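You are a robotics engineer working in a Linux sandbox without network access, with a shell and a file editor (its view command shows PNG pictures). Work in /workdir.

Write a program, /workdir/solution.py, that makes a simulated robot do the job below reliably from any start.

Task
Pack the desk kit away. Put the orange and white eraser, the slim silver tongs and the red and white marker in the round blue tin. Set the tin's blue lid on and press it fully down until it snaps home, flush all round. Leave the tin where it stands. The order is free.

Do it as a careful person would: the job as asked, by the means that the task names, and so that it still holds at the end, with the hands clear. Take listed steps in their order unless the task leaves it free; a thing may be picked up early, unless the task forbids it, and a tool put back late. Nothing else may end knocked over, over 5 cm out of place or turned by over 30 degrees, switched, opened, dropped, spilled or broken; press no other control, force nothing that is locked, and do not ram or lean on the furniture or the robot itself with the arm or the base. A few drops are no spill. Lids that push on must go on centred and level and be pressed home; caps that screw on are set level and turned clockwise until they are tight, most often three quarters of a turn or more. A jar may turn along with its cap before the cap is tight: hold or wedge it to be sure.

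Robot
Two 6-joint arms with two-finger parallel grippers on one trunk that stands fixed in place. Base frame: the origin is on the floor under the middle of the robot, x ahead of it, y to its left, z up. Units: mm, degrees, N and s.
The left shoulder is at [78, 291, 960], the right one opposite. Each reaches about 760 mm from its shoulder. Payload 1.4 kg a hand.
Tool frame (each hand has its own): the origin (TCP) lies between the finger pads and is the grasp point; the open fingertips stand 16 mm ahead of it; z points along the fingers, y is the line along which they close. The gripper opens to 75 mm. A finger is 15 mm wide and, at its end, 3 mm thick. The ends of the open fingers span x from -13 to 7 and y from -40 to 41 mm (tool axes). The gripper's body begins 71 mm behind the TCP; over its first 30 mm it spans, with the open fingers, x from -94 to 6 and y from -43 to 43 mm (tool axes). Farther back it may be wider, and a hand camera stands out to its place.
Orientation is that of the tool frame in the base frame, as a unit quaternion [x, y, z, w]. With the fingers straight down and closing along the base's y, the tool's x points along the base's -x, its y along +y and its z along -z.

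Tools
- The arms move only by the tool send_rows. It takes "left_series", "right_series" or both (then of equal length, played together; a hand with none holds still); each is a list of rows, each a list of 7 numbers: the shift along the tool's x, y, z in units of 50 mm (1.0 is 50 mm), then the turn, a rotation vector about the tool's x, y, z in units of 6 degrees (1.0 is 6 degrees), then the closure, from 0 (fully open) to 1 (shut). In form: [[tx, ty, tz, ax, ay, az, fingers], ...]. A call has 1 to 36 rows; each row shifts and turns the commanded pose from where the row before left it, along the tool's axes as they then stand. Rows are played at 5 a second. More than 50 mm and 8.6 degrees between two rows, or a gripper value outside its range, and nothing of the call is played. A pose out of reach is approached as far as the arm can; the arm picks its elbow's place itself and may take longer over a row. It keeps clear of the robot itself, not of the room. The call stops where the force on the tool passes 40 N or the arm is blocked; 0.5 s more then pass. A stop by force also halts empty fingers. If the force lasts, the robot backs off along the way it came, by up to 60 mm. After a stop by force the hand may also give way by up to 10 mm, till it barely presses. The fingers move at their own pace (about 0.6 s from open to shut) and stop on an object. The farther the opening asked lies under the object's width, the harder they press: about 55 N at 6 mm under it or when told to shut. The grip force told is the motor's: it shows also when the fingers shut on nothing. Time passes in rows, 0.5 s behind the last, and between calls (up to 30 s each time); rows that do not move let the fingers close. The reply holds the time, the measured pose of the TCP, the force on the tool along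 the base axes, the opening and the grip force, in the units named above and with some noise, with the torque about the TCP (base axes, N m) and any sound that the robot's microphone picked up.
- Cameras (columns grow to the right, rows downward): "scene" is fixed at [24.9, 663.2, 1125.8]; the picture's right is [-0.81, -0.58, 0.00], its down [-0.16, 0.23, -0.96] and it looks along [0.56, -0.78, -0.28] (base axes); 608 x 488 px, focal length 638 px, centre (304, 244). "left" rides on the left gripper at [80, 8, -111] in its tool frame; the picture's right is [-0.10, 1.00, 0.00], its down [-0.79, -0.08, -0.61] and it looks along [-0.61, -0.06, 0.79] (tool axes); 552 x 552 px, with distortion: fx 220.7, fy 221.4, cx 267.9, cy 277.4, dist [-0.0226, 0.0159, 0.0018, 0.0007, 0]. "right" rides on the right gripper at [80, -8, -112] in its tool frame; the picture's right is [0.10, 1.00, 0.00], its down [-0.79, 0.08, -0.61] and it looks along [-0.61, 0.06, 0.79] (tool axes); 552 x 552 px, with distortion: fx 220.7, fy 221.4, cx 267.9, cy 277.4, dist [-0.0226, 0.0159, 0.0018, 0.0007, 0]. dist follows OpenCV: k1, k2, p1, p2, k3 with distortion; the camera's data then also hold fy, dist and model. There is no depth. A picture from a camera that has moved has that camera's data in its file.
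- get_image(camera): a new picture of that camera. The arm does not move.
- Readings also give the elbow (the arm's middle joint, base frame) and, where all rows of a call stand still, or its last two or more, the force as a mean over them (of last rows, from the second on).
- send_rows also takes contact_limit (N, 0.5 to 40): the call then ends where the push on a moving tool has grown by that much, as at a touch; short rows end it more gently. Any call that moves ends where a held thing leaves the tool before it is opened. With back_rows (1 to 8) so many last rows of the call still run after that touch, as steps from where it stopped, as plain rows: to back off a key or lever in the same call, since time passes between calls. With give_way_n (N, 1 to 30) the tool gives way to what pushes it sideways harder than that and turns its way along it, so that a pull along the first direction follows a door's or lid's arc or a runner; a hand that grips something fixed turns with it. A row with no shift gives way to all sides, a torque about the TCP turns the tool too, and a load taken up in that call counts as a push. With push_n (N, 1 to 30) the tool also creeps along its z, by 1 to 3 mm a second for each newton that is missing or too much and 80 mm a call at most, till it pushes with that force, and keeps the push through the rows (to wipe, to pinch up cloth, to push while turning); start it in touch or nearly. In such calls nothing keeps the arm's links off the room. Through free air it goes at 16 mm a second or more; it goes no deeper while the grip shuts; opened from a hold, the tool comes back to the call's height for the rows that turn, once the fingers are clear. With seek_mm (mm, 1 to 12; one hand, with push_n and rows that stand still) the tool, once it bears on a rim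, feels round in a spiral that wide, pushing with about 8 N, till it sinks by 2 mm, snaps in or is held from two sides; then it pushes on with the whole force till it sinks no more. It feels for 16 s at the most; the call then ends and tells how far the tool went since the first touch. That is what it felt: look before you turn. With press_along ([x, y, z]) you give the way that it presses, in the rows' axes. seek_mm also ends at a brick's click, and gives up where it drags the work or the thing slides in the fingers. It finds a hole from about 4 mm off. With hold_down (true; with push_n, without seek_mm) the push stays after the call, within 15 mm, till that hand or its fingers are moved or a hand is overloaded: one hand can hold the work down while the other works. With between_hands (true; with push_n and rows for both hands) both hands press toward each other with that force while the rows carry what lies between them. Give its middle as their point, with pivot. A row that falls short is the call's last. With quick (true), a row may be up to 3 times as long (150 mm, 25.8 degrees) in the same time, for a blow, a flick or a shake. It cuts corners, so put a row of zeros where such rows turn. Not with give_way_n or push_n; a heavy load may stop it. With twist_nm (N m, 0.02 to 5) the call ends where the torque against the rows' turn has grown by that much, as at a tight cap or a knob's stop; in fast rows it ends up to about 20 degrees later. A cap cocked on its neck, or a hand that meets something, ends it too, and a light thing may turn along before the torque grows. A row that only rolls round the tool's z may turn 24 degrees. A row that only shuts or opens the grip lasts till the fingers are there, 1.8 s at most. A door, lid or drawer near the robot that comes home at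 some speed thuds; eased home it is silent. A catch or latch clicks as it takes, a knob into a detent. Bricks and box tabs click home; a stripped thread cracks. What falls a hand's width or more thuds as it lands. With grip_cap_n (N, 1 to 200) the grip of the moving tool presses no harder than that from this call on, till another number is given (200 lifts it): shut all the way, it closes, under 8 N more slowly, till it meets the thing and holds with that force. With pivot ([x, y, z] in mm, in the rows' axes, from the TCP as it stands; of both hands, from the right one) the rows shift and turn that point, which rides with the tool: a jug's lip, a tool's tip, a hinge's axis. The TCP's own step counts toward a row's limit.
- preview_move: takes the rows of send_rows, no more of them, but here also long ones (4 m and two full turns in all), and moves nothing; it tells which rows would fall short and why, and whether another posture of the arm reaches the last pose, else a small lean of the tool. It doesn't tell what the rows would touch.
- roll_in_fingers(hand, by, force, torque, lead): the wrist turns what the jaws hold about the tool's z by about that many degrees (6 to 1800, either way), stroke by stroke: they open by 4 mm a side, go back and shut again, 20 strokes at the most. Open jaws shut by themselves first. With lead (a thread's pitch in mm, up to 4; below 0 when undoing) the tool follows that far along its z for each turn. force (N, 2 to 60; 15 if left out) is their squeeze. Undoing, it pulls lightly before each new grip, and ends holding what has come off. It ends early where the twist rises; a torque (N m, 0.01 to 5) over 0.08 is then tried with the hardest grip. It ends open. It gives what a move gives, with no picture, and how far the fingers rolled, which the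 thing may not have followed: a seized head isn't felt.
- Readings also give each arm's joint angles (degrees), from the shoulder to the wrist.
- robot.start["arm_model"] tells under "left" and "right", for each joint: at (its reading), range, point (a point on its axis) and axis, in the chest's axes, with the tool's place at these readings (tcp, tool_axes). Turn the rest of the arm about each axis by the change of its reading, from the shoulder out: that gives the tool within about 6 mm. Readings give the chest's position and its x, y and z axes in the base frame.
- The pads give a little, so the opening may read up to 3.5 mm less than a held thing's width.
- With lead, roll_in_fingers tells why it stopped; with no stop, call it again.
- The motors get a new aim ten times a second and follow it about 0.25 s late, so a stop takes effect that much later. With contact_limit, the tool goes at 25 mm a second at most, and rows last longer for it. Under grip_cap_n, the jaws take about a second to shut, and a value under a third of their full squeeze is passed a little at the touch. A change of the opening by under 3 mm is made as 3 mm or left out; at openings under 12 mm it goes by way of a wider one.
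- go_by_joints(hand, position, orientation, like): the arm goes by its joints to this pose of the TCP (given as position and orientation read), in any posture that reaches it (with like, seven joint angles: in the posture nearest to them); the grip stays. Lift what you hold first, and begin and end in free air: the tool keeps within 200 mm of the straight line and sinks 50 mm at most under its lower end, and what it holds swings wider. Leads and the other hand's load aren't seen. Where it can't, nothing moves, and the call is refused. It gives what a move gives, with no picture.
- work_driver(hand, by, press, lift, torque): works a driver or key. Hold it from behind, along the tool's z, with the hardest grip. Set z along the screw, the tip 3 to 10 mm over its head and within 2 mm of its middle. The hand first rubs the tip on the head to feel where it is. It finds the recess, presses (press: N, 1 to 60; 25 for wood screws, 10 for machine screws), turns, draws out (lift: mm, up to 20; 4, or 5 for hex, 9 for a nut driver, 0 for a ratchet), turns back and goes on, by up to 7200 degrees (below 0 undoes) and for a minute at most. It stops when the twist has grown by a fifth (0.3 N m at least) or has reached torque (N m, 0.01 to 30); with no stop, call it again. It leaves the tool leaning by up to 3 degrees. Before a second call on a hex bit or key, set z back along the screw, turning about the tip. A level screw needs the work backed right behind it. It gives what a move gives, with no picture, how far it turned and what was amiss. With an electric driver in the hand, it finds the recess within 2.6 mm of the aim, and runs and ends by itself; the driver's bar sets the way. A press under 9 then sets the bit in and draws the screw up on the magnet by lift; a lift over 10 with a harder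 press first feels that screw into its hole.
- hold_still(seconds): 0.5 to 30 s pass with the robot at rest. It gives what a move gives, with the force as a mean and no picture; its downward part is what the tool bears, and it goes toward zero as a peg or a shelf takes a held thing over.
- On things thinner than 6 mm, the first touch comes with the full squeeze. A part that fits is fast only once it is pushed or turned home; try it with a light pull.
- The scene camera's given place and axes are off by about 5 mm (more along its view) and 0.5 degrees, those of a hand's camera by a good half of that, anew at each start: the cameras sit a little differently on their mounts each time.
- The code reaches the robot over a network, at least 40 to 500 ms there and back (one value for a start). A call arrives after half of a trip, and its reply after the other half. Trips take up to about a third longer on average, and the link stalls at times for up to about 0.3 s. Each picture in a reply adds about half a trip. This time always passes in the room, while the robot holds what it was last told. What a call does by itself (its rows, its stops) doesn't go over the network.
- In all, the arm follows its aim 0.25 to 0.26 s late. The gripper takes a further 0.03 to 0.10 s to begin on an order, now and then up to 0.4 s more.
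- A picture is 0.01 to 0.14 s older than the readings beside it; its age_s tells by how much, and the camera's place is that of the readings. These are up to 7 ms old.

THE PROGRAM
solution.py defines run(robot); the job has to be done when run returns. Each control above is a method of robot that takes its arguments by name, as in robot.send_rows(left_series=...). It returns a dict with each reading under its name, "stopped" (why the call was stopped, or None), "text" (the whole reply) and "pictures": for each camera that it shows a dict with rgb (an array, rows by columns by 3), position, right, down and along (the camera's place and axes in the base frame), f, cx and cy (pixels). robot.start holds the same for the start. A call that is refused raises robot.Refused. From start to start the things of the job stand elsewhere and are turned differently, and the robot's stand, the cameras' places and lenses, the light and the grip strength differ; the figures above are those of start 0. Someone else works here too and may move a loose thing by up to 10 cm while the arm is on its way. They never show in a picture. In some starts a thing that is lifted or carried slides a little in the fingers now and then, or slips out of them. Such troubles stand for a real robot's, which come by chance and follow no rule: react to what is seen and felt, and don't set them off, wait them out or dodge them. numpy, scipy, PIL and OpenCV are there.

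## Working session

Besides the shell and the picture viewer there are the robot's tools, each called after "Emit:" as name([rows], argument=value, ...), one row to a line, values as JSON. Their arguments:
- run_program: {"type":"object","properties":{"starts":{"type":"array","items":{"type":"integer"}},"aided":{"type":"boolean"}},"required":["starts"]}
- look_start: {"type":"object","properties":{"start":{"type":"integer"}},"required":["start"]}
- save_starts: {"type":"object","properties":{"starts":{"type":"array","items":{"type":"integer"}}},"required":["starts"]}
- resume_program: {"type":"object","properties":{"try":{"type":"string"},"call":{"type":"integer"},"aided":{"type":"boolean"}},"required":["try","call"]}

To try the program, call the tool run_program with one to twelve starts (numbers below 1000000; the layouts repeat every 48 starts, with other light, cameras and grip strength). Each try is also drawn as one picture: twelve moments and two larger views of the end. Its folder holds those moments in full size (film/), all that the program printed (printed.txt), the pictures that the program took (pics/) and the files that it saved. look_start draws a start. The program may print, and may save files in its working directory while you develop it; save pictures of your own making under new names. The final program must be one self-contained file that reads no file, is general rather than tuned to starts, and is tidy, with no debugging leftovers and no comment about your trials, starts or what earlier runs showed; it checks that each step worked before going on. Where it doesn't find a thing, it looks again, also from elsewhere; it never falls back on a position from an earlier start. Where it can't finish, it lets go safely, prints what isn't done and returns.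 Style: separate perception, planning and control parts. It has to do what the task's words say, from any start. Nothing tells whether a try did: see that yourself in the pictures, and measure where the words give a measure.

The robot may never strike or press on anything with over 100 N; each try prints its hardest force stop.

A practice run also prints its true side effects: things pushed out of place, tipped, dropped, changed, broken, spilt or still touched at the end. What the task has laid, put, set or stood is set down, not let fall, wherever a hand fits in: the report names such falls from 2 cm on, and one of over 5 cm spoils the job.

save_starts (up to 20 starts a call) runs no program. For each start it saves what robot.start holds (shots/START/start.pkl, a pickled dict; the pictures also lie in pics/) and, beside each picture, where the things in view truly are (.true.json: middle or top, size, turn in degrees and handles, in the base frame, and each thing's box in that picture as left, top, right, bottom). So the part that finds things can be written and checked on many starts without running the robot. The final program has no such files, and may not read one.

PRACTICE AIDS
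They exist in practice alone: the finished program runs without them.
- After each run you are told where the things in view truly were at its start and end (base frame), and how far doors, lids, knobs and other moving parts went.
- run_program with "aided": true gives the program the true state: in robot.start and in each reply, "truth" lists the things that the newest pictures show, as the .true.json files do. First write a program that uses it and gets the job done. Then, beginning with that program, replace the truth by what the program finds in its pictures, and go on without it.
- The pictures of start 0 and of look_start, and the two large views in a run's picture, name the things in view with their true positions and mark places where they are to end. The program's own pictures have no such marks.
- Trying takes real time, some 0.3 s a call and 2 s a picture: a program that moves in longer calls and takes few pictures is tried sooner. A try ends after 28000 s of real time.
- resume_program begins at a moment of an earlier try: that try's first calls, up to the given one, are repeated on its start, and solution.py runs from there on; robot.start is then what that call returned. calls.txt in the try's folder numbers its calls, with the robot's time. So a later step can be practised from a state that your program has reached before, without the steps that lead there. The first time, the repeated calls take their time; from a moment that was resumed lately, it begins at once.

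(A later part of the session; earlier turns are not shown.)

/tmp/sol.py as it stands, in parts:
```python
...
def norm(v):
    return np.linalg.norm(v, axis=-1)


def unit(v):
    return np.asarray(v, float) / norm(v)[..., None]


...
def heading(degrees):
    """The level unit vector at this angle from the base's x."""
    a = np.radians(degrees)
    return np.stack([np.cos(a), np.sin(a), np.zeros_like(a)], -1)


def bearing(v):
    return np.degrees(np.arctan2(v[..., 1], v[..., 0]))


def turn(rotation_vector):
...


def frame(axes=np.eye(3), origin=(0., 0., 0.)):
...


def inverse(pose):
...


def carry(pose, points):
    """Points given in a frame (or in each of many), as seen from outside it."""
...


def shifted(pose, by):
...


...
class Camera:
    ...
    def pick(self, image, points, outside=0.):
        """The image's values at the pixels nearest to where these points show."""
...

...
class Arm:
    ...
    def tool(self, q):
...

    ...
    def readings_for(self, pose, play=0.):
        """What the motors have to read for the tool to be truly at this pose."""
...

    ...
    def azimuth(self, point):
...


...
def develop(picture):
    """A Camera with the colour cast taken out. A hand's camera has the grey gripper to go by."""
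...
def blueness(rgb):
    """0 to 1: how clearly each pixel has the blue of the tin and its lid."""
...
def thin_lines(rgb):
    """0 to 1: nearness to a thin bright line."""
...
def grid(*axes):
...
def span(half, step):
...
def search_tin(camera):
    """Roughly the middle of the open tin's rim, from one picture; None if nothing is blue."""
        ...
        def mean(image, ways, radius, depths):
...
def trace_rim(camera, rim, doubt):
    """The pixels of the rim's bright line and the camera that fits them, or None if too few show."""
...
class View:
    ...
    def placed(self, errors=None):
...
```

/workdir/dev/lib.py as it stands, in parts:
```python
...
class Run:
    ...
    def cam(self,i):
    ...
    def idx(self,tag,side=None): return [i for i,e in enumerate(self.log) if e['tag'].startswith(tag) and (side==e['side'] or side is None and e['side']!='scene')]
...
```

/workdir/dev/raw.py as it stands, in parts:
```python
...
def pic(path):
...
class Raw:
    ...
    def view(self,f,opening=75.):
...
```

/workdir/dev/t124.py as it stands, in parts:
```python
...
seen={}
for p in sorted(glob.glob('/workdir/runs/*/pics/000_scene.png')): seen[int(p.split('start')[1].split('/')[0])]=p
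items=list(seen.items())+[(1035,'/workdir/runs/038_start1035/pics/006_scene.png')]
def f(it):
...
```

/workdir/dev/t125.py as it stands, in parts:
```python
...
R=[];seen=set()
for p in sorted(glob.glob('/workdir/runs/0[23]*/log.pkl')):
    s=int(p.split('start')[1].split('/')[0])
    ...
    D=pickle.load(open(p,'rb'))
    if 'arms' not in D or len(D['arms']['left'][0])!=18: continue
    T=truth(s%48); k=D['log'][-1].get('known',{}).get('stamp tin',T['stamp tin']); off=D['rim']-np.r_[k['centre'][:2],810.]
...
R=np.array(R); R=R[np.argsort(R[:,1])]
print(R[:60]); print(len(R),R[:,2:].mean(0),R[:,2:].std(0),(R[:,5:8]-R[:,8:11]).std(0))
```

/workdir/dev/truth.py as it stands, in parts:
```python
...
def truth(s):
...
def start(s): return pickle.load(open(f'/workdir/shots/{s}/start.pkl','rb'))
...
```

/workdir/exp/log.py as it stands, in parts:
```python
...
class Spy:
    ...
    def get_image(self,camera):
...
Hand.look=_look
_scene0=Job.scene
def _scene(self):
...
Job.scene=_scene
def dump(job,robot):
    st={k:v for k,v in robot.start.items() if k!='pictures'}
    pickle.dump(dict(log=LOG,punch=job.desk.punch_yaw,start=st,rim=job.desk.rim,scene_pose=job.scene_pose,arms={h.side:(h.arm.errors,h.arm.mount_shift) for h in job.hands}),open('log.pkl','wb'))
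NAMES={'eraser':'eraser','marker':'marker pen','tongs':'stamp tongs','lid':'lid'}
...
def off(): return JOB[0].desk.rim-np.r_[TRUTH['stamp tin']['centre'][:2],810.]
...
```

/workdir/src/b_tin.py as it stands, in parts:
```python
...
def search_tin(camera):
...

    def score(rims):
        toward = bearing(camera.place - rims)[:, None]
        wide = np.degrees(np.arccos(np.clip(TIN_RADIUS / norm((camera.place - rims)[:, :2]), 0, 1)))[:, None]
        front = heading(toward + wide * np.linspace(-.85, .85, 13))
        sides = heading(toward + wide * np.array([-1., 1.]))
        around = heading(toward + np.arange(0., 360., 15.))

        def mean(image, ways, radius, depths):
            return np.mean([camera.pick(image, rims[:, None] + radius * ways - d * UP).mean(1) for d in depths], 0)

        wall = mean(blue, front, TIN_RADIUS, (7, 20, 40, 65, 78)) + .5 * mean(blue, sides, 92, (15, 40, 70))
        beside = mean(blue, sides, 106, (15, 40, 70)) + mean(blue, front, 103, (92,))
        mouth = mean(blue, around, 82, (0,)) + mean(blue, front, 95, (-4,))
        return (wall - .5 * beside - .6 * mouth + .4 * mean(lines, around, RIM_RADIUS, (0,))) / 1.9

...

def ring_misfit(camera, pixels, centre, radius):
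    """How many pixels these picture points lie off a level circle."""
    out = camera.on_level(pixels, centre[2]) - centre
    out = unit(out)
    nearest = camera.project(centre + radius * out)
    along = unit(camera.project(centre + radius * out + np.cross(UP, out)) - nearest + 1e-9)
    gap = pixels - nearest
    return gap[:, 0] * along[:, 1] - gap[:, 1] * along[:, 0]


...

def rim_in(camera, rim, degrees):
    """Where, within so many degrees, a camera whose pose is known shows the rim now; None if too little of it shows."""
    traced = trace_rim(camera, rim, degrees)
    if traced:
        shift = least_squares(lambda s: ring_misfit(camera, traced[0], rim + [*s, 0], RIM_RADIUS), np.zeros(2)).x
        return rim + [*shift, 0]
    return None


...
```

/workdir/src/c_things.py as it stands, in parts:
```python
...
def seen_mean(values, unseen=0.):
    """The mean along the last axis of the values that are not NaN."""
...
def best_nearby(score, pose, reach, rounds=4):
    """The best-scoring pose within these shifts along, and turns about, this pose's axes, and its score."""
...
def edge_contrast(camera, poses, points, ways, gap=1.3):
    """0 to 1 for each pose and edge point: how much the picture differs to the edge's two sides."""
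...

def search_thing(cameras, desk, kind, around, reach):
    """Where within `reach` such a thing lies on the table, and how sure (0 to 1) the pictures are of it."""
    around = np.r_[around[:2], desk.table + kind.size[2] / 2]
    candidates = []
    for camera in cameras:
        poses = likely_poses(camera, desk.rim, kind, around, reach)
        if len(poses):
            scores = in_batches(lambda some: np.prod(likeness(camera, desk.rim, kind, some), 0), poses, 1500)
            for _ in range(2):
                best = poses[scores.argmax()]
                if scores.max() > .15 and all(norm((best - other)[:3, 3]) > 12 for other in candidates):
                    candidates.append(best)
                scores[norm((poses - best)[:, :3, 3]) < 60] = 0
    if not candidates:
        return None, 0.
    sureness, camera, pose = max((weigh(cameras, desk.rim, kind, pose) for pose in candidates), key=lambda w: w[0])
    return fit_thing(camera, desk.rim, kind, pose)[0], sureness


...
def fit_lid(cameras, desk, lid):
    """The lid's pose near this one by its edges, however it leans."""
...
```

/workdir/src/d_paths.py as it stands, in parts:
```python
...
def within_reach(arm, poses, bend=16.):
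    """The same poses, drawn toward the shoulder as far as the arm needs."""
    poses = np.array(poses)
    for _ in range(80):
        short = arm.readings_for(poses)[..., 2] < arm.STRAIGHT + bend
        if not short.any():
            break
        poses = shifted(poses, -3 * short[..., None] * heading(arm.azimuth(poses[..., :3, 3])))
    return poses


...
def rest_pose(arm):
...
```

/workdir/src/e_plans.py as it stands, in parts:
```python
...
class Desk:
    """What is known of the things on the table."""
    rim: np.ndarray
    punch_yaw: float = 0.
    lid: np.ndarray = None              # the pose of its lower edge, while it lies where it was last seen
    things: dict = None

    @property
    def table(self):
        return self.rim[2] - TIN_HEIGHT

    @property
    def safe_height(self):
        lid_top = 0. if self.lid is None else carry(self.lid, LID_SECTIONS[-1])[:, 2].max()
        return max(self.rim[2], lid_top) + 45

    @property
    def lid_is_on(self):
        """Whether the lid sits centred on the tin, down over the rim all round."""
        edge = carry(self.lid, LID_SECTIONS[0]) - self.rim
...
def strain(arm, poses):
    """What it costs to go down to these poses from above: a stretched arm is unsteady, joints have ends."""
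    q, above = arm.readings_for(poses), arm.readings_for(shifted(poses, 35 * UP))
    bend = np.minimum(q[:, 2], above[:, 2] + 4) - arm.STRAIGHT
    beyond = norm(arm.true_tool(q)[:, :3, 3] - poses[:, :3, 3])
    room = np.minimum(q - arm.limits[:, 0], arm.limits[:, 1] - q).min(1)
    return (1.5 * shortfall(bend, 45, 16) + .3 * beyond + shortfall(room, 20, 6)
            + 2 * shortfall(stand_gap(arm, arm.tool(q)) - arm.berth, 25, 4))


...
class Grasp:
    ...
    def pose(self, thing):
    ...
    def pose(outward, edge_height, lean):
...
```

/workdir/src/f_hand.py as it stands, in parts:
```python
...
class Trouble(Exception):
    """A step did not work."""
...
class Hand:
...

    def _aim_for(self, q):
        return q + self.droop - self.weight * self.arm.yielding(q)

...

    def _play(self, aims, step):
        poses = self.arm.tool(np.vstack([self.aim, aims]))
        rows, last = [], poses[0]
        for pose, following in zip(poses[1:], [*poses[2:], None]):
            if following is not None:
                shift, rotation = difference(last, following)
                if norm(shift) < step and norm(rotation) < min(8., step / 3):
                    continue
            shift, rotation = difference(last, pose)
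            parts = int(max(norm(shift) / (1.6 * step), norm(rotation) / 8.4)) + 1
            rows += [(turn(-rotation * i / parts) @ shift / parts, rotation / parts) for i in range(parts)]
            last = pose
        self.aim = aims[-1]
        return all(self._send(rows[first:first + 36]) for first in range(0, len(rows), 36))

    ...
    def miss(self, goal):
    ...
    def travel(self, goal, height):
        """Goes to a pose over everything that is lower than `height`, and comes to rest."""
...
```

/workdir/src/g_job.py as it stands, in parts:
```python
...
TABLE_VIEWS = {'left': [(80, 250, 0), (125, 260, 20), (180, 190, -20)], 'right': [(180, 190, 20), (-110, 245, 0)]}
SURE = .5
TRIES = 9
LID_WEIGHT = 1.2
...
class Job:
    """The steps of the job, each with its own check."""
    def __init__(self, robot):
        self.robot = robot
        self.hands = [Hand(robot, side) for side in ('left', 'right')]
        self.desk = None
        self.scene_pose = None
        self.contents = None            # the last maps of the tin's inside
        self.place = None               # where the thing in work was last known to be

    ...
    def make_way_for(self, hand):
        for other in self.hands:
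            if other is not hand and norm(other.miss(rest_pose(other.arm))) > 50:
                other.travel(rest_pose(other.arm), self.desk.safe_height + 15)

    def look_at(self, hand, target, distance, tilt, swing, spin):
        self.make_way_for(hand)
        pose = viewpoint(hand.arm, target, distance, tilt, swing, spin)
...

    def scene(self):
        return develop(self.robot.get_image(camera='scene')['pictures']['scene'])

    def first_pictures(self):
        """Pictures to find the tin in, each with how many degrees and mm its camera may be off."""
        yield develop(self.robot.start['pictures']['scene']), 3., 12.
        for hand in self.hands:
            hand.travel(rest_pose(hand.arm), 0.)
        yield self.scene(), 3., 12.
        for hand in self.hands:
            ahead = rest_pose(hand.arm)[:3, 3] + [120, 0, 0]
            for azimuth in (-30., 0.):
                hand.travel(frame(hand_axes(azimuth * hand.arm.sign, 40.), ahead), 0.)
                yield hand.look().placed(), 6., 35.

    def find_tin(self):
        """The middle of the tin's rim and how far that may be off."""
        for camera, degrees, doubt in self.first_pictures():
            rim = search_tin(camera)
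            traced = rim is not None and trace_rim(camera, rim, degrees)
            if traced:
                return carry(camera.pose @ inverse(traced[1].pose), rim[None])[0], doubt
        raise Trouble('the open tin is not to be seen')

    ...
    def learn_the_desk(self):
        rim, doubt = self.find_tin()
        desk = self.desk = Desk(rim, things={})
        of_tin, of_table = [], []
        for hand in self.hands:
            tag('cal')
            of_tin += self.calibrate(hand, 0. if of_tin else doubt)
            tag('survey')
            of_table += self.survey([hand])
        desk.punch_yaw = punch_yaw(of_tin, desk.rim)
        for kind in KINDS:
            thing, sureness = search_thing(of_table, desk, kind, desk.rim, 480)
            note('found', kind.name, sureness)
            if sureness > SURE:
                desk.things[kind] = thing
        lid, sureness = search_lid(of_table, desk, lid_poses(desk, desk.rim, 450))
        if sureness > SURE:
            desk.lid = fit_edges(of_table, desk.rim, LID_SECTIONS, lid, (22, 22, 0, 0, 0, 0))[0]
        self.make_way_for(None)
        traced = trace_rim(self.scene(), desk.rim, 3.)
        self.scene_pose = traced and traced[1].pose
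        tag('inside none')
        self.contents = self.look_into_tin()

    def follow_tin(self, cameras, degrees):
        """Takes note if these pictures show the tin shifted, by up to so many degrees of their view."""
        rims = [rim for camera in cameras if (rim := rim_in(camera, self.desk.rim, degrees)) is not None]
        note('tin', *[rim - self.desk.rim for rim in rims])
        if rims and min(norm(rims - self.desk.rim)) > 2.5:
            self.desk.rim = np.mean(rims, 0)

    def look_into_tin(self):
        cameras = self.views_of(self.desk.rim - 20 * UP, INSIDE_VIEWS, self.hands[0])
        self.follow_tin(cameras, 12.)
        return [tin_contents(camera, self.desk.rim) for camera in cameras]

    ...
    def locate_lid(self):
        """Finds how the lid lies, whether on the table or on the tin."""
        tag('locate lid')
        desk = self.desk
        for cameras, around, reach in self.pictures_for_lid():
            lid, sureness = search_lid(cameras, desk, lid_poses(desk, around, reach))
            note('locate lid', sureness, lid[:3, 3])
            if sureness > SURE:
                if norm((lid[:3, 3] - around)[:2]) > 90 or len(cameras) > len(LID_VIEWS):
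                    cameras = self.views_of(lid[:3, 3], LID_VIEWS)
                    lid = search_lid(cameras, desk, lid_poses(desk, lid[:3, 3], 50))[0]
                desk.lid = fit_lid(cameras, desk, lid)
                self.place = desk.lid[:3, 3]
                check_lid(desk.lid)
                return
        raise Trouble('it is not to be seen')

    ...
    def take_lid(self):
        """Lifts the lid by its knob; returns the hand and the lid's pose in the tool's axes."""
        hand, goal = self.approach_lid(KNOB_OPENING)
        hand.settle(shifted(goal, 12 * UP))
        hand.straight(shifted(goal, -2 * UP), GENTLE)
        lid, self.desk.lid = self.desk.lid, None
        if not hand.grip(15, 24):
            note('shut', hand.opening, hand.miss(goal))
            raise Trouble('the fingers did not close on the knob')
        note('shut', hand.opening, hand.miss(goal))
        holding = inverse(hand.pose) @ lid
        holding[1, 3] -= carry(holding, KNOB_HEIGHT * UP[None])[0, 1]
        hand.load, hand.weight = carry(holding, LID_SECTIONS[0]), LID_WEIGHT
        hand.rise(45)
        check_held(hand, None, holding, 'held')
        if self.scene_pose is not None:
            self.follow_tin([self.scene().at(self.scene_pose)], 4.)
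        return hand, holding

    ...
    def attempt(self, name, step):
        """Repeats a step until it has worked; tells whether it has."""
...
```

```bash
cd /workdir/dev; sed -i "s/if 'arms' not in D or/if 'arms' not in D or len(D['arms'])<2 or/; s/print(R\[:60\])/print(R[:40])/" t125.py; python3 t125.py
```

```text
[[ 96.    0.    1.3 -11.5  -1.4 -12.2  13.5  -0.6 -12.9   9.   -1.8  -0.    0.1   0. ]
 [240.    0.    0.5 -10.2  -2.7 -14.5  14.2   2.4 -13.3   8.5   1.6   0.   -0.   -0.1]
 [288.    0.    9.   -7.6   0.  -13.9  12.7   0.7 -12.9   7.8  -0.1   0.   -0.1   0. ]
 [241.    1.   -1.6   3.7   2.1   8.6   2.1  -3.4   9.9  -8.8  -2.6  -0.   -0.    0.1]
 [289.    1.   -5.1  -6.1  -0.5   8.6   5.5  -0.4   9.9  -5.1  -3.1   0.1  -0.1   0.2]
 [ 97.    1.  -11.8  -3.8   0.    9.2   4.9  -0.7   8.5  -6.2  -2.2  -0.   -0.    0.1]
 [ 98.    2.    7.1  -3.8  -2.  -17.8  -0.9   1.7 -15.1   2.8  -0.8  -0.1   0.2   0. ]
 [242.    2.    7.2   2.1  -1.9 -18.   -2.5   1.2 -15.2   1.4  -2.6   0.    0.    0. ]
 [  2.    2.   14.8  -2.7   2.  -14.8   2.7  -2.  -14.6   3.1  -2.    0.2  -0.2  -0.2]
 [290.    2.   10.4   2.1  -2.2 -18.5  -2.2   3.2 -13.7   2.1  -2.9  -0.1   0.1   0. ]
 [ 50.    2.    6.5  -4.9  -0.  -17.8  -1.2   2.4 -15.5   3.   -0.3  -0.   -0.1   0. ]
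 [243.    3.    6.2  -5.8  -0.4   0.7  -2.9   1.3   7.6   2.6  -3.   -0.   -0.1   0.1]
 [291.    3.    0.4   6.8  -1.1   0.5  -6.    0.4   6.9  -0.9  -2.5  -0.   -0.1   0.1]
 [147.    3.    4.4   1.6  -1.4   1.3  -4.7   0.7   7.5   0.6  -1.7   0.   -0.   -0.1]
 [435.    3.    0.9  -0.4  -0.9   0.5  -2.7   0.8   6.9   0.8  -2.4   0.1  -0.    0. ]
 [148.    4.    0.5  -4.4  -0.4  -2.8  -3.5   0.7   9.    4.6  -1.3   0.    0.1   0. ]
 [436.    4.   -3.1   1.9  -0.7  -3.6  -4.6  -0.2   9.9   3.6  -4.2   0.   -0.    0.1]
 [244.    4.    2.1  -3.7  -0.6  -3.6  -3.    0.8   9.9   4.7  -3.1   0.    0.   -0.2]
 [149.    5.    1.3  -3.1  -3.5 -12.7   0.8   3.1  -5.4  -2.8   2.4  -0.    0.   -0.3]
 [293.    5.   14.1  -1.   -4.4 -13.2   0.5   3.6  -9.3  -1.2   3.1   0.1   0.    0.1]
 [101.    5.    4.5   1.3  -2.2 -12.3  -0.3   2.5  -4.5  -5.5   1.2   0.    0.1  -0.1]
 [294.    6.   -7.8   0.3  -0.9   7.3  -0.6   1.2  -0.7   5.3   1.3  -0.    0.1   0.1]
 [150.    6.   -9.5   1.    0.9   7.   -0.3  -1.   -1.1   4.7   3.2  -0.1   0.1  -0.1]
 [439.    7.    0.7  -4.1  -2.6  -4.1   2.7   3.  -10.5  -2.6  -0.1   0.1   0.    0. ]
 [247.    7.    0.    4.4  -1.9  -4.6  -0.4   2.3  -8.1  -4.1  -5.1   0.1  -0.    0.1]
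 [151.    7.   -1.3  -0.5  -3.6  -3.2   0.7   3.9 -10.2  -3.3  -3.8   0.2   0.2   0. ]
 [295.    7.    1.6  -2.9  -2.6  -4.4   0.9   3.6 -10.   -2.2  -1.9   0.    0.1   0. ]
 [248.    8.    1.1   3.1   1.4   4.9   1.3  -2.1   8.4  -3.   -2.9  -0.2   0.    0.2]
 [104.    8.   -2.1  -0.1  -0.7   4.5   3.   -0.1   9.   -2.5  -2.9   0.2   0.1   0. ]
 [440.    8.   -2.3  -0.9   0.7   5.4   3.   -0.9   8.8  -2.9  -2.8  -0.   -0.    0.1]
 [105.    9.   -3.8  -7.1   2.1  11.6  10.7  -2.7   6.3  -5.7  -2.6  -0.1  -0.   -0.1]
 [249.    9.   13.8 -51.1  -0.7  -3.1  58.3  -0.5  -7.5  42.3  -0.6   0.1  -0.2   0.1]
 [297.    9.    0.4  -9.6   1.   10.7  11.   -2.    6.   -5.2  -3.1   0.   -0.    0. ]
 [345.    9.   -7.  -11.2   1.5   9.5  10.7  -1.9   2.1  -7.2  -2.9   0.1  -0.1   0. ]
 [442.   10.   -3.3  -3.8   0.2   6.4   4.7  -0.7  -3.2   1.5   0.8   0.1   0.    0. ]
 [106.   10.   -3.   -5.2   2.5   7.3   4.4  -2.7  -3.1   2.    0.2   0.    0.3   0.2]
 [250.   10.   -5.7  -5.9  -0.3   7.3   5.2  -0.4  -2.5   2.1  -1.5   0.1  -0.    0. ]
 [443.   11.    8.   -2.4  -0.    0.3   3.1   0.6  -5.7   2.1  -1.5   0.1   0.1   0.1]
 [107.   11.   -1.5  -3.3  -0.    0.1   4.   -1.2  -5.1   2.1  -1.7  -0.   -0.1   0.1]
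 [251.   11.    3.7  -2.    1.3  -0.3   3.3  -0.9  -5.8   1.   -1.7   0.1  -0.1   0. ]]
98 [ 1.1 -2.1 -0.5 -0.7  2.   0.3 -0.9  0.7 -1.8  0.  -0.  -0. ] [6.7 8.1 1.8 8.5 7.7 2.  9.3 6.1 2.  0.1 0.1 0.1] [10.5  6.   2.4]
```

```bash
cd /workdir/dev; cat > t126.py <<'EOF'
from raw import *
from multiprocessing import Pool
seen={}
for p in sorted(glob.glob('/workdir/runs/0[23]*/pics/000_scene.png')): seen[int(p.split('start')[1].split('/')[0])]=p.split('/')[3]
def f(name):
    r=Raw(name); fs=[f for f in r.files if 'left' in f and not f.startswith('000')]
    if not fs: return None
    c=r.view(fs[0]).placed(); t0=np.r_[r.T['stamp tin']['centre'][:2],810.]
    rim=search_tin(c)
    if rim is None: return name,None,None,0
    t=trace_rim(c,rim,6.)
    return name,rim-t0,t and carry(c.pose@inverse(t[1].pose),rim[None])[0]-t0,t and len(t[0])
with Pool(2) as P: R=[r for r in P.map(f,list(seen.values())) if r]
print(len(R))
for s,a,b,n in R:
    if b is None or norm(b)>45 or norm(a-b)>12: print(s,a,b,n)
B=np.array([r[2] for r in R if r[2] is not None]); print(B.mean(0),B.std(0),np.percentile([r[3] for r in R if r[3]],[0,5,25,50]))
EOF
time python3 t126.py
```

```text
109
022_start50 [ -74. -221.  -51.] None None
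022_start83 [ 15. -13.   1.] [ 5.1 -3.5  9.9] 173
023_start101 [ 134. -197.  -13.] None None
023_start104 [ -31. -269.  -12.] None None
023_start105 [26. -8. -5.] [ 9.2 -3.8  6.3] 203
023_start108 [ -45. -251.  -39.] None None
023_start131 [ 4. -4.  3.] [-5.3  5.3 11.5] 179
023_start96 [ -42. -227.  -55.] None None
023_start97 [ 28. -10.  -5.] [12.5 -0.  10.1] 200
023_start98 [ -67. -242.  -35.] None None
024_start147 [ 10. -11.   0.] [ 1.6 -2.5  5.6] 224
024_start148 [ -67. -241.   -2.] None None
027_start149 [ 130. -199.  -13.] None None
024_start150 [-187. -184.  -33.] None None
024_start151 [ 15.  -6. -19.] [-0.8  3.2 -4.7] 224
024_start157 [ -67. -219.  -49.] None None
024_start158 [ 24. -17. -19.] [ 8.6 -6.2  4.1] 208
024_start159 [ -45. -233.  -25.] None None
026_start164 [ 188. -380. -115.] None None
027_start180 [ -55. -237.   -1.] None None
024_start187 [ -50. -252.   25.] None None
025_start20 [ 113. -303.  -44.] None None
025_start36 [ -34. -269.  -31.] None None
025_start47 [  9. -23.   9.] [ -5.5 -12.2  20.7] 200
026_start160 [ -34. -254.    5.] None None
026_start161 [ 74. -61. -89.] None None
027_start162 [-101. -120.   94.] None None
026_start165 [ -63. -240.  -61.] None None
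026_start167 [ -66. -224.  -42.] None None
026_start169 [ -54. -262.  -22.] None None
026_start171 [ -91. -115.  108.] None None
028_start220 [  3.  12. -33.] [ -8.1  14.5 -14.9] 226
028_start222 [ -64. -252.  -21.] None None
028_start223 [ -80. -240.  -41.] None None
028_start224 [ 34.  -3. -33.] [8.7 7.8 8.3] 198
028_start225 [ -38. -255.  -31.] None None
028_start226 [  5.  16. -33.] [ -6.3  22.2 -23. ] 226
028_start229 [ -57. -252.  -10.] None None
028_start230 [ 12.  -2. -19.] [-5.   9.7 -3.4] 219
028_start231 [ -50. -262.  -46.] None None
028_start234 [ -59. -248.    4.] None None
028_start236 [ -48. -248.   -6.] None None
029_start240 [ -52. -219.  -50.] None None
029_start241 [ 48. -21. -47.] [18.2 -0.6  8.1] 135
029_start242 [ -69. -205.   11.] None None
029_start244 [ -50. -259.  -29.] None None
029_start248 [ -39. -265.  -11.] None None
033_start249 [ 32. -22. -21.] [10.9 -1.8 11.9] 194
030_start250 [ -39. -280.   39.] None None
030_start251 [ -48. -251.  -36.] None None
030_start252 [ -48. -256.  -38.] None None
030_start253 [ -51. -234.  -46.] None None
030_start254 [ -45. -257.   -3.] None None
030_start255 [ 35. -31. -63.] None None
030_start257 [ 42. -31. -61.] [-1.9  8.4 -2.9] 226
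037_start293 [ 132. -201.   -8.] None None
036_start294 [-181. -192.  -46.] None None
035_start297 [ -46. -259.  -26.] None None
036_start308 [ -40. -254.  -11.] None None
031_start319 [  6.  -9. -47.] [-12.2   1.4 -21.3] 228
036_start323 [11. -5.  9.] [ 0.4  2.7 12.9] 175
033_start324 [ -40. -260.  -29.] None None
033_start345 [ -44. -237.  -11.] None None
037_start288 [ -45. -224.  -50.] None None
036_start290 [ -62. -245.  -45.] None None
036_start301 [ -53. -248.  -59.] None None
035_start289 [ -17. -266.   -5.] None None
036_start317 [ 34. -26.  10.] [ 11.9 -17.1  36.4] 203
037_start436 [ -43. -257.  -23.] None None
037_start439 [ 10.  -7. -19.] [-2.8  4.1 -6.8] 180
037_start440 [ -41. -258.  -14.] None None
037_start443 [ -43. -251.  -40.] None None
037_start447 [ -43. -240.  -27.] None None
037_start448 [ -31. -257.   -1.] None None
037_start449 [ -35. -244.  -18.] None None
038_start1026 [ -94. -139.   81.] None None
038_start1027 [ -66. -234.   -9.] None None
038_start1029 [ -56. -246.  -27.] None None
038_start1030 [ -81. -207.  -32.] None None
038_start1031 [ 52. -56. -89.] [ 49.2 -53.4 -69.1] 115
038_start1032 [ 10.   0. -33.] [-3.9  3.8 -1.5] 220
039_start1033 [ -50. -254.  -10.] None None
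039_start1034 [ 23. -27.   5.] [  9.3 -13.9  22.5] 200
039_start1035 [  54. -462. -109.] None None
038_start1038 [ -59. -248.  -20.] None None
038_start1039 [ -80. -234.  -40.] None None
[ 2.2 -2.3  3.6] [ 9.8 11.2 17.6] [115.  144.2 189.  203. ]
real	0m36.923s
user	0m52.777s
sys	0m3.124s
```

```bash
cd /workdir/dev; cat > t127.py <<'EOF'
from raw import *
from multiprocessing import Pool
def search_tin2(camera):
    blue, lines = blueness(camera.rgb), thin_lines(camera.rgb)

    def score(rims, slack):
        toward = bearing(camera.place - rims)[:, None]
        wide = np.degrees(np.arccos(np.clip(TIN_RADIUS / norm((camera.place - rims)[:, :2]), 0, 1)))[:, None]
        front = heading(toward + wide * np.linspace(-.85, .85, 13))
        sides = heading(toward + wide * np.array([-1., 1.]))
        around = heading(toward + np.arange(0., 360., 15.))

        def mean(image, ways, radius, depths):
            return np.mean([camera.pick(image, rims[:, None] + radius * ways - d * UP).mean(1) for d in depths], 0)

        wall = (mean(blue, front, TIN_RADIUS, (slack, 20, 40, 65, TIN_HEIGHT - slack))
                + .5 * mean(blue, sides, TIN_RADIUS - slack, range(10, 80, 10)))
        beside = mean(blue, sides, TIN_RADIUS + slack, range(10, 80, 10)) + mean(blue, front, TIN_RADIUS + .7*slack, (TIN_HEIGHT + slack,))
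        mouth = mean(blue, around, 82, (0,)) + mean(blue, front, TIN_RADIUS - slack / 2, (-slack / 2,))
        return wall - .5 * beside - .6 * mouth + .4 * mean(lines, around, RIM_RADIUS, (0,))

    rims = grid(np.arange(200., 900., 14), np.arange(-600., 600., 14), np.arange(700., 925., 14))
    rims = rims[camera.pick(blue, rims - 45 * UP) + camera.pick(blue, rims - 70 * UP) > 0]
    if not len(rims):
        return None
    best = rims[np.argsort(-score(rims, 7.))[:6]]
    for slack, depth in ((5., 0.), (3., 120.), (SL, 40.)):
        along = best[:, None] + unit(best - camera.place)[:, None] * span(depth, 4 * slack)[:, None]
        rims = (along.reshape(-1, 1, 3) + grid(*[span(3 * slack if not depth else 2*slack*.7, slack if not depth else slack*.7)] * 3)).reshape(-1, 3)
        best = rims[np.argsort(-score(rims, slack))[:2]]
    return best[0]
SL=float(sys.argv[1])
seen={}
for p in sorted(glob.glob('/workdir/runs/*/pics/000_scene.png')): seen[int(p.split('start')[1].split('/')[0])]=p
items=list(seen.items())+[(1035,'/workdir/runs/038_start1035/pics/006_scene.png')]
def f(it):
    s,p=it; sc=develop(pic(p)); T=truth(s%48); t0=np.r_[T['stamp tin']['centre'][:2],810.]
    rim=search_tin2(sc)
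    t=trace_rim(sc,rim,3.)
    return s,rim-t0,t and carry(sc.pose@inverse(t[1].pose),rim[None])[0]-t0,t and len(t[0]),(rim-t0)@unit(t0-sc.place)
with Pool(2) as P: R=P.map(f,items)
for s,a,b,n,m in R:
    if b is None or norm(b)>30 or norm(a)>30: print(s,a,b,n,round(m))
B=np.array([r[1] for r in R]); print(B.mean(0),B.std(0),np.mean([r[4] for r in R]),np.std([r[4] for r in R]))
EOF
time python3 t127.py 2
```

```text
83 [ 1.5 -6.8 -2.7] [ 22.7 -31.6 -13.6] 143 6
98 [-18.4  20.9  15.1] [ -1.  -11.7  -4.6] 193 -31
253 [-15.1  24.1  16.9] [ 1.5 -2.  -4.1] 183 -33
[-0.8 -0.2  1.2] [6.5 8.5 7.4] -0.2743663183300338 9.949145866946548
real	0m49.679s
user	1m29.810s
sys	0m5.525s
```

```bash
cd /workdir/dev; cat > t128.py <<'EOF'
from lib import *
from multiprocessing import Pool
def note(*a): pass
def rim_by_foot(cameras, rim):
    out = heading(np.arange(0., 360., 3.))
    foot, ways = TIN_RADIUS * out - TIN_HEIGHT * UP, np.cross(UP, out)
    facing = [dot(out, camera.place - rim) > TIN_RADIUS + 10 for camera in cameras]
    def contrast(poses):
        return seen_mean(np.hstack([edge_contrast(camera, poses, foot[shown], ways[shown], gap) for camera, shown in zip(cameras, facing)]))
    pose=frame(origin=rim)
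    for gap,reach in ((2.5,30),(1.3,6)):
        pose,score=best_nearby(contrast,pose,(reach,reach,0,0,0,0),3)
    return pose[:3,3],score
def f(p):
    try: r=Run(p[:-8])
    except Exception: return None
    I=r.idx('locate lid')[-3:]
    if len(I)<3 or len(r.arms)<2: return None
    cams=[r.cam(i) for i in I]; known=r.log[I[-1]]['known']
    if norm((np.array(known['lid']['centre'])-known['stamp tin']['centre'])[:2])>60: return None
    rng=np.random.default_rng(r.s); d=np.r_[rng.uniform(-15,15,2),0]
    x,s=rim_by_foot(cams,r.rim+d); out=heading(r.arms[r.log[I[0]]['side']].azimuth(r.rim))
    moved=np.array(known['stamp tin']['centre'])[:2]-r.T0['stamp tin']['centre'][:2]
    return r.name,np.array([(x-r.rim)@out,(x-r.rim)@np.cross(UP,out)]),s,moved
with Pool(2) as P: R=[x for x in P.map(f,sorted(glob.glob('/workdir/runs/0[23]*/log.pkl'))) if x]
for n,e,s,m in R:
    if norm(e)>3: print(n,e,round(s,2),m)
E=np.array([x[1] for x in R]); print(len(R),np.median(E,0),E.std(0),np.percentile([x[2] for x in R],[0,5,50,100]).round(2).tolist())
EOF
time python3 t128.py
```

```text
022_start83 [ 3.5 -0.8] 0.61 [ 2. -1.]
022_start89 [3.  0.7] 0.63 [1. 0.]
109 [ 0.9 -0.1] [0.8 0.5] [0.58, 0.61, 0.65, 0.74]
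real	0m23.095s
user	0m30.339s
sys	0m10.732s
```

```bash
cd /workdir; grep -h '!!' runs/03[0-9]*/log.txt runs/02[6-9]*/log.txt | grep -v "heard" | sed 's/^\[[0-9]* #[0-9]*\] *//; s/[0-9.]\+/N/g' | cut -c1-190 | sort | uniq -c | sort -rn | head -20; grep -c "out of reach" runs/0[23]*/log.txt | grep -v ":0"
```

```text
     21 !! ['stopped in row N (left hand): the held thing left the tool; the commanded pose is now the measured one']
      9 !! ['stopped in row N (right hand): the held thing left the tool; the commanded pose is now the measured one']
      7 !! ['stopped in row N (right hand): the arm was blocked (hand on something outside); the commanded pose is now the measured one']
      4 !! ["left hand out of reach, approached as far as the arm can: row N (row N: the arm can't take that pose from this posture; short by N mm and N degrees)"]
      2 !! ['stopped in row N (left hand): the force on the tool passed its limit at N N (the readings are from after the stop); the commanded pose is now the measured one']
      1 !! ['right hand out of reach, approached as far as the arm can: row N (row N: joint N at its end (N is at the shoulder); short by N mm and N degrees)']
      1 !! ['left hand out of reach, approached as far as the arm can: row N (row N: the arm is stretched; short by N mm and N degrees)']
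runs/023_start101/log.txt:18
runs/023_start104/log.txt:2
runs/023_start106/log.txt:1
runs/023_start107/log.txt:1
runs/023_start97/log.txt:3
runs/024_start158/log.txt:1
runs/024_start180/log.txt:1
runs/030_start250/log.txt:1
runs/030_start254/log.txt:1
runs/031_start335/log.txt:1
runs/035_start329/log.txt:1
runs/035_start335/log.txt:1
runs/037_start442/log.txt:1
```

```bash
cd /workdir; for r in 030_start250 030_start254 031_start335 035_start329 035_start335 037_start442; do echo == $r; grep -v ' aim ' runs/$r/log.txt | grep -B2 -A2 "out of reach" | cut -c1-210; done; grep -B1 -A1 "blocked" runs/03[0-9]*/log.txt runs/02[6-9]*/log.txt | cut -c1-200 | head -30
```

```text
== 030_start250
[198 #128] lower 18.0 [ -5.7   6.2 -10.1]
[198 #129]    truth set tongs true-model(out,left,up) [-2.7 -2.6  8.1] tilt 11 model tilt 4.08 z [771.0, 792.0]
[200 #130]    !! ["left hand out of reach, approached as far as the arm can: row 1 (row 1: the arm can't take that pose from this posture; short by 0.0 mm and 3.0 degrees)"]
[215 #139] tin [-0.9 -1.7  0. ] [1.4 0.8 0. ]
[215 #139]    areas 27.0
== 030_start254
[343 #197] lower 18.0 [ -3.8   5.2 -14.4]
[343 #198]    truth set eraser true-model(out,left,up) [0.5 0.7 0.3] tilt 8 model tilt 8.75 z [768.0, 786.0]
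[345 #199]    !! ["left hand out of reach, approached as far as the arm can: row 1 (row 1: the arm can't take that pose from this posture; short by 0.0 mm and 3.0 degrees)"]
[359 #208] tin [-0.4 -0.2  0. ] [0.9 0.7 0. ]
[359 #208]    areas 0.0 1597.5
== 031_start335
[217 #125] lower 18.0 [ -4.3   5.4 -12.4]
[217 #126]    truth set eraser true-model(out,left,up) [-0.9 -2.1 -0.2] tilt 15 model tilt 14.26 z [765.0, 792.0]
[219 #127]    !! ["left hand out of reach, approached as far as the arm can: row 1 (row 1: the arm can't take that pose from this posture; short by 0.0 mm and 3.0 degrees)"]
[234 #136] tin [-1.2  0.5  0. ] [-0.8  0.3  0. ]
[234 #136]    areas 0.0 778.5
== 035_start329
[361 #193] lower 10.0 [ -4.7   1.3 -12.9]
[361 #194]    truth set marker true-model(out,left,up) [-0.6 -2.4 -0.4] tilt 20 model tilt 21.6 z [759.0, 813.0]
[364 #195]    !! ['left hand out of reach, approached as far as the arm can: row 1 (row 1: the arm is stretched; short by 0.0 mm and 3.0 degrees)']
[380 #204] tin [-0.5 -1.   0. ] [0.2 0.3 0. ]
[380 #204]    areas 0.0 1075.5
== 035_start335
[306 #178] lower 10.0 [ -4.7   3.8 -12.6]
[306 #179]    truth set marker true-model(out,left,up) [ 1.4  0.  -2.1] tilt 16 model tilt 17.7 z [761.0, 804.0]
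[308 #180]    !! ["left hand out of reach, approached as far as the arm can: row 1 (row 1: the arm can't take that pose from this posture; short by 0.0 mm and 3.0 degrees)"]
[324 #189] tin [-0.8 -0.2  0. ] [-0.5  0.5  0. ]
[324 #189]    areas 0.0 429.75
== 037_start442
[148 #82] recheck 0.77 (np.float64(0.17), array([-5.2, 18. ]), np.float64(11.7)) (np.float64(0.78), array([31.3, 91.3]), np.float64(7.2))
[148 #82]    truth hover: true-prior [-99.4   3.9] true-seen None
[150 #83]    !! ['right hand out of reach, approached as far as the arm can: row 4 (row 4: joint 4 at its end (1 is at the shoulder); short by 11.0 mm and 1.0 degrees)']
[157 #89] locate eraser 0.87 [446.4 -23.2 731.2]
[157 #89] plan right 4.91 Grasp(crosswise=False, lean=array([3.4]), along=array([20.]), roll=array([-6.9]), skew=array([8.]), side=array([0.6]), margin=array([10.7]))
runs/031_start323/log.txt-[343 #211] press 4 True [  2.3   4.  -16.6]
runs/031_start323/log.txt:[345 #212]    !! ['stopped in row 3 (right hand): the arm was blocked (hand on something outside); the commanded pose is now the measured one']
runs/031_start323/log.txt-[346 #213] press 7 True [ -0.3   3.5 -19.3]
--
runs/031_start329/log.txt-[348 #195] press 4 True [  2.5   2.  -17.4]
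runs/031_start329/log.txt:[350 #196]    !! ['stopped in row 3 (right hand): the arm was blocked (hand on something outside); the commanded pose is now the measured one']
runs/031_start329/log.txt-[351 #197] press 7 True [ -1.1   0.8 -21.6]
--
runs/033_start323/log.txt-[315 #200] press 4 True [  2.7   3.5 -15.9]
runs/033_start323/log.txt:[318 #202]    !! ['stopped in row 2 (right hand): the arm was blocked (hand on something outside); the commanded pose is now the measured one']
runs/033_start323/log.txt-[318 #202] press 7 True [ -0.2   2.1 -17.2]
--
runs/033_start329/log.txt-[353 #202] press 4 True [  1.7   2.3 -15.7]
runs/033_start329/log.txt:[355 #203]    !! ['stopped in row 3 (right hand): the arm was blocked (hand on something outside); the commanded pose is now the measured one']
runs/033_start329/log.txt-[356 #204] press 7 True [ -0.6   0.1 -19.8]
--
runs/035_start323/log.txt-[315 #203] press 4 True [  2.6   3.  -15.8]
runs/035_start323/log.txt:[316 #204]    !! ['stopped in row 3 (right hand): the arm was blocked (hand on something outside); the commanded pose is now the measured one']
runs/035_start323/log.txt-[318 #205] press 7 True [  0.3   3.1 -18.2]
--
runs/035_start329/log.txt-[429 #235] press 4 False [  2.8   2.6 -16.7]
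runs/035_start329/log.txt:[431 #236]    !! ['heard: snap', 'stopped in row 3 (right hand): the arm was blocked (hand on something outside); the commanded pose is now the measured one']
runs/035_start329/log.txt-[432 #237] press 7 True [  0.7   1.4 -19.9]
--
runs/036_start323/log.txt-[413 #246] press 4 True [  1.6   4.5 -15.2]
runs/036_start323/log.txt:[415 #247]    !! ['stopped in row 3 (right hand): the arm was blocked (hand on something outside); the commanded pose is now the measured one']
runs/036_start323/log.txt-[416 #248] press 7 True [ -1.7   3.9 -17.5]
--
runs/036_start329/log.txt-[407 #207] press 4 True [ -0.1   0.6 -16.9]
runs/036_start329/log.txt:[410 #209]    !! ['stopped in row 2 (right hand): the arm was blocked (hand on something outside); the commanded pose is now the measured one']
```

```bash
cd /workdir; python3 - <<'EOF'
def sub(f,a,b,n=1):
    s=open(f).read(); assert s.count(a)==n,(f,a,s.count(a)); open(f,'w').write(s.replace(a,b))
b,c,d,e,f,g=['src/'+n for n in ('b_tin.py','c_things.py','d_paths.py','e_plans.py','f_hand.py','g_job.py')]
# reach
sub(d,'''    """The same poses, drawn toward the shoulder as far as the arm needs."""
    poses = np.array(poses)
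    for _ in range(80):
        short = arm.readings_for(poses)[..., 2] < arm.STRAIGHT + bend
        if not short.any():
            break
        poses = shifted(poses, -3 * short[..., None] * heading(arm.azimuth(poses[..., :3, 3])))
    return poses
''','''    """The same poses, drawn toward the shoulder as far as the elbow needs and leant outward as the wrist needs."""
    poses = np.array(poses)
    for _ in range(80):
        q = arm.readings_for(poses)
        stretched, folded = q[..., 2:3] < arm.STRAIGHT + bend, q[..., 3:4] > arm.limits[3, 1] - 4
        if not (stretched | folded).any():
            break
        out = heading(arm.azimuth(poses[..., :3, 3]))
        poses = frame(turn(folded * np.cross(out, UP)) @ poses[..., :3, :3], poses[..., :3, 3] - 3 * stretched * out)
    return poses
''')
sub(e,'''    room = np.minimum(q - arm.limits[:, 0], arm.limits[:, 1] - q).min(1)
''','''    room = np.minimum(np.minimum(q, above) - arm.limits[:, 0], arm.limits[:, 1] - np.maximum(q, above)).min(1)
''')
sub(f,'''    def _play(self, aims, step):
        poses = self.arm.tool(np.vstack([self.aim, aims]))
''','''    def _play(self, aims, step):
        aims = np.clip(aims, *(self.arm.limits + [1, -1]).T)
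        poses = self.arm.tool(np.vstack([self.aim, aims]))
''')
sub(g,'''        for other in self.hands:
            if other is not hand and norm(other.miss(rest_pose(other.arm))) > 50:
                other.travel(rest_pose(other.arm), self.desk.safe_height + 15)
''','''        for other in self.hands:
            if other is not hand and not other.rests:
                other.travel(rest_pose(other.arm), self.desk.safe_height + 15)
                if not other.rests:
                    raise Trouble(f'the {other.side} hand did not get out of the way')
''')
sub(f,'''    def _aim_for(self, q):''','''    @property
    def rests(self):
        return norm(self.miss(rest_pose(self.arm))) < 50

    def _aim_for(self, q):''')
# tin
s=open(b).read(); i=s.index('    def score(rims):'); j=s.index('def ring_misfit')
s=s[:i]+'''    def score(rims, slack):
        """How well blue fills a tin's outline at each of these places, to within `slack` of that outline."""
        toward = bearing(camera.place - rims)[:, None]
        wide = np.degrees(np.arccos(np.clip(TIN_RADIUS / norm((camera.place - rims)[:, :2]), 0, 1)))[:, None]
        front = heading(toward + wide * np.linspace(-.85, .85, 13))
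        sides = heading(toward + wide * np.array([-1., 1.]))
        around = heading(toward + np.arange(0., 360., 15.))

        def mean(image, ways, radius, *depths):
            return np.mean([camera.pick(image, rims[:, None] + radius * ways - d * UP).mean(1) for d in depths], 0)

        wall = (mean(blue, front, TIN_RADIUS, slack, 20, 40, 65, TIN_HEIGHT - slack)
                + .5 * mean(blue, sides, TIN_RADIUS - slack, *range(10, 80, 10)))
        beside = (mean(blue, sides, TIN_RADIUS + slack, *range(10, 80, 10))
                  + mean(blue, front, TIN_RADIUS + .7 * slack, TIN_HEIGHT + slack))
        mouth = mean(blue, around, 82, 0) + mean(blue, front, TIN_RADIUS - slack / 2, -slack / 2)
        return wall - .5 * beside - .6 * mouth + .4 * mean(lines, around, RIM_RADIUS, 0)

    rims = grid(np.arange(200., 900., 14), np.arange(-600., 600., 14), np.arange(700., 925., 14))
    rims = rims[camera.pick(blue, rims - 45 * UP) + camera.pick(blue, rims - 70 * UP) > 0]
    if not len(rims):
        return None
    best = rims[np.argsort(-score(rims, 7.))[:6]]
    for slack, depth, steps in ((5., 0., span(15, 5.)), (3., 120., span(4, 2.)), (2., 40., span(3, 1.5))):
        on_rays = best[:, None] + unit(best - camera.place)[:, None] * span(depth, 4 * slack)[:, None]
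        rims = (on_rays.reshape(-1, 1, 3) + grid(steps, steps, steps)).reshape(-1, 3)
        best = rims[np.argsort(-score(rims, slack))[:2]]
    return best[0]


'''+s[j:]
open(b,'w').write(s)
sub(c,'''def search_thing(cameras''','''def rim_by_foot(cameras, rim):
    """Where the rim is by the edge of the tin's foot, which shows with the lid on too; None if that is not clear."""
    out = heading(np.arange(0., 360., 3.))
    sides = [out[dot(out, camera.place - rim) > TIN_RADIUS + 10] for camera in cameras]

    def contrast(poses):
        return seen_mean(np.hstack([edge_contrast(camera, poses, TIN_RADIUS * side, np.cross(UP, side), gap)
                                    for camera, side in zip(cameras, sides)]))

    foot = frame(origin=rim - TIN_HEIGHT * UP)
    for gap, reach in ((2.5, 30), (1.3, 6)):
        foot, score = best_nearby(contrast, foot, (reach, reach, 0, 0, 0, 0), 3)
    return foot[:3, 3] + TIN_HEIGHT * UP if score > .5 else None


def search_thing(cameras''')
sub(g,'''        self.scene_pose = None
''','')
sub(g,'''    def scene(self):
        return develop(self.robot.get_image(camera='scene')['pictures']['scene'])

''','')
sub(g,'''        """Pictures to find the tin in, each with how many degrees and mm its camera may be off."""
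        yield develop(self.robot.start['pictures']['scene']), 3., 12.
''','''        """Pictures to find the tin in, each with how many degrees its camera may be off."""
        yield develop(self.robot.start['pictures']['scene']), 3.
''')
sub(g,'''        yield self.scene(), 3., 12.
''','''        yield develop(self.robot.get_image(camera='scene')['pictures']['scene']), 3.
''')
sub(g,'''placed(), 6., 35.
''','''placed(), 6.
''')
sub(g,'''        """The middle of the tin's rim and how far that may be off."""
        for camera, degrees, doubt in self.first_pictures():
            rim = search_tin(camera)
            traced = rim is not None and trace_rim(camera, rim, degrees)
            if traced:
                return carry(camera.pose @ inverse(traced[1].pose), rim[None])[0], doubt
''','''        """Roughly the middle of the tin's rim."""
        for camera, degrees in self.first_pictures():
            rim = search_tin(camera)
            if rim is not None and trace_rim(camera, rim, degrees):
                return rim
''')
sub(g,'''        rim, doubt = self.find_tin()
        desk = self.desk = Desk(rim, things={})
''','''        desk = self.desk = Desk(self.find_tin(), things={})
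''')
sub(g,'''0. if of_tin else doubt)''','''0. if of_tin else FIRST_DOUBT)''')
sub(g,'''SURE = .5
''','''FIRST_DOUBT = 25.                       # of the tin's place as it is seen from afar
SURE = .5
''')
sub(g,'''        self.make_way_for(None)
        traced = trace_rim(self.scene(), desk.rim, 3.)
        self.scene_pose = traced and traced[1].pose
''','')
sub(g,'''    def follow_tin(self, cameras, degrees):
        """Takes note if these pictures show the tin shifted, by up to so many degrees of their view."""
        rims = [rim for camera in cameras if (rim := rim_in(camera, self.desk.rim, degrees)) is not None]
''','''    def follow_tin(self, *sightings):
        """Takes note if the rim has shifted by every sighting of it."""
        rims = [rim for rim in sightings if rim is not None]
''')
sub(g,'''        self.follow_tin(cameras, 12.)
''','''        self.follow_tin(*(rim_in(camera, self.desk.rim) for camera in cameras))
''')
sub(b,'''def rim_in(camera, rim, degrees):
    """Where, within so many degrees, a camera whose pose is known shows the rim now; None if too little of it shows."""
    traced = trace_rim(camera, rim, degrees)
''','''def rim_in(camera, rim):
    """Where a camera whose pose is known shows the rim now; None if too little of it shows."""
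    traced = trace_rim(camera, rim, 12.)
''')
sub(g,'''        if self.scene_pose is not None:
            self.follow_tin([self.scene().at(self.scene_pose)], 4.)
''','')
sub(g,'''                desk.lid = fit_lid(cameras, desk, lid)
''','''                if norm((lid[:3, 3] - desk.rim)[:2]) < TIN_RADIUS / 2:
                    self.follow_tin(rim_by_foot(cameras, desk.rim))
                desk.lid = fit_lid(cameras, desk, lid)
''')
s=open('exp/log.py').read()
i=s.index('_scene0=Job.scene'); j=s.index('def dump'); s=s[:i]+s[j:]; s=s.replace('scene_pose=job.scene_pose','scene_pose=None'); open('exp/log.py','w').write(s)
EOF
cat > exp/e17.py <<'EOF'
# the scene pictures are left out, so that the hands have to find the tin
_first=Job.first_pictures
def _hands_only(self):
    for i,p in enumerate(_first(self)):
        if i>=2:
            r=search_tin(p[0]); note('first picture',i,r,r is not None and bool(trace_rim(p[0],r,p[1])),TRUTH['stamp tin']['centre'])
            yield p
Job.first_pictures=_hands_only
def run(robot):
    robot=Spy(robot); j=Job(robot); JOB[:]=[j,np.array(TRUTH['stamp tin']['centre'][:2]) if TRUTH else np.zeros(2)]
    try: print(j.attempt('desk',j.learn_the_desk), j.desk and j.desk.rim); print(''.join(l for l in open('log.txt') if 'first pic' in l or 'cal ' in l or 'found' in l))
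    finally: dump(j,robot)
EOF
./build.sh exp/log.py exp/e17.py
```

```text
2107 solution.py
```

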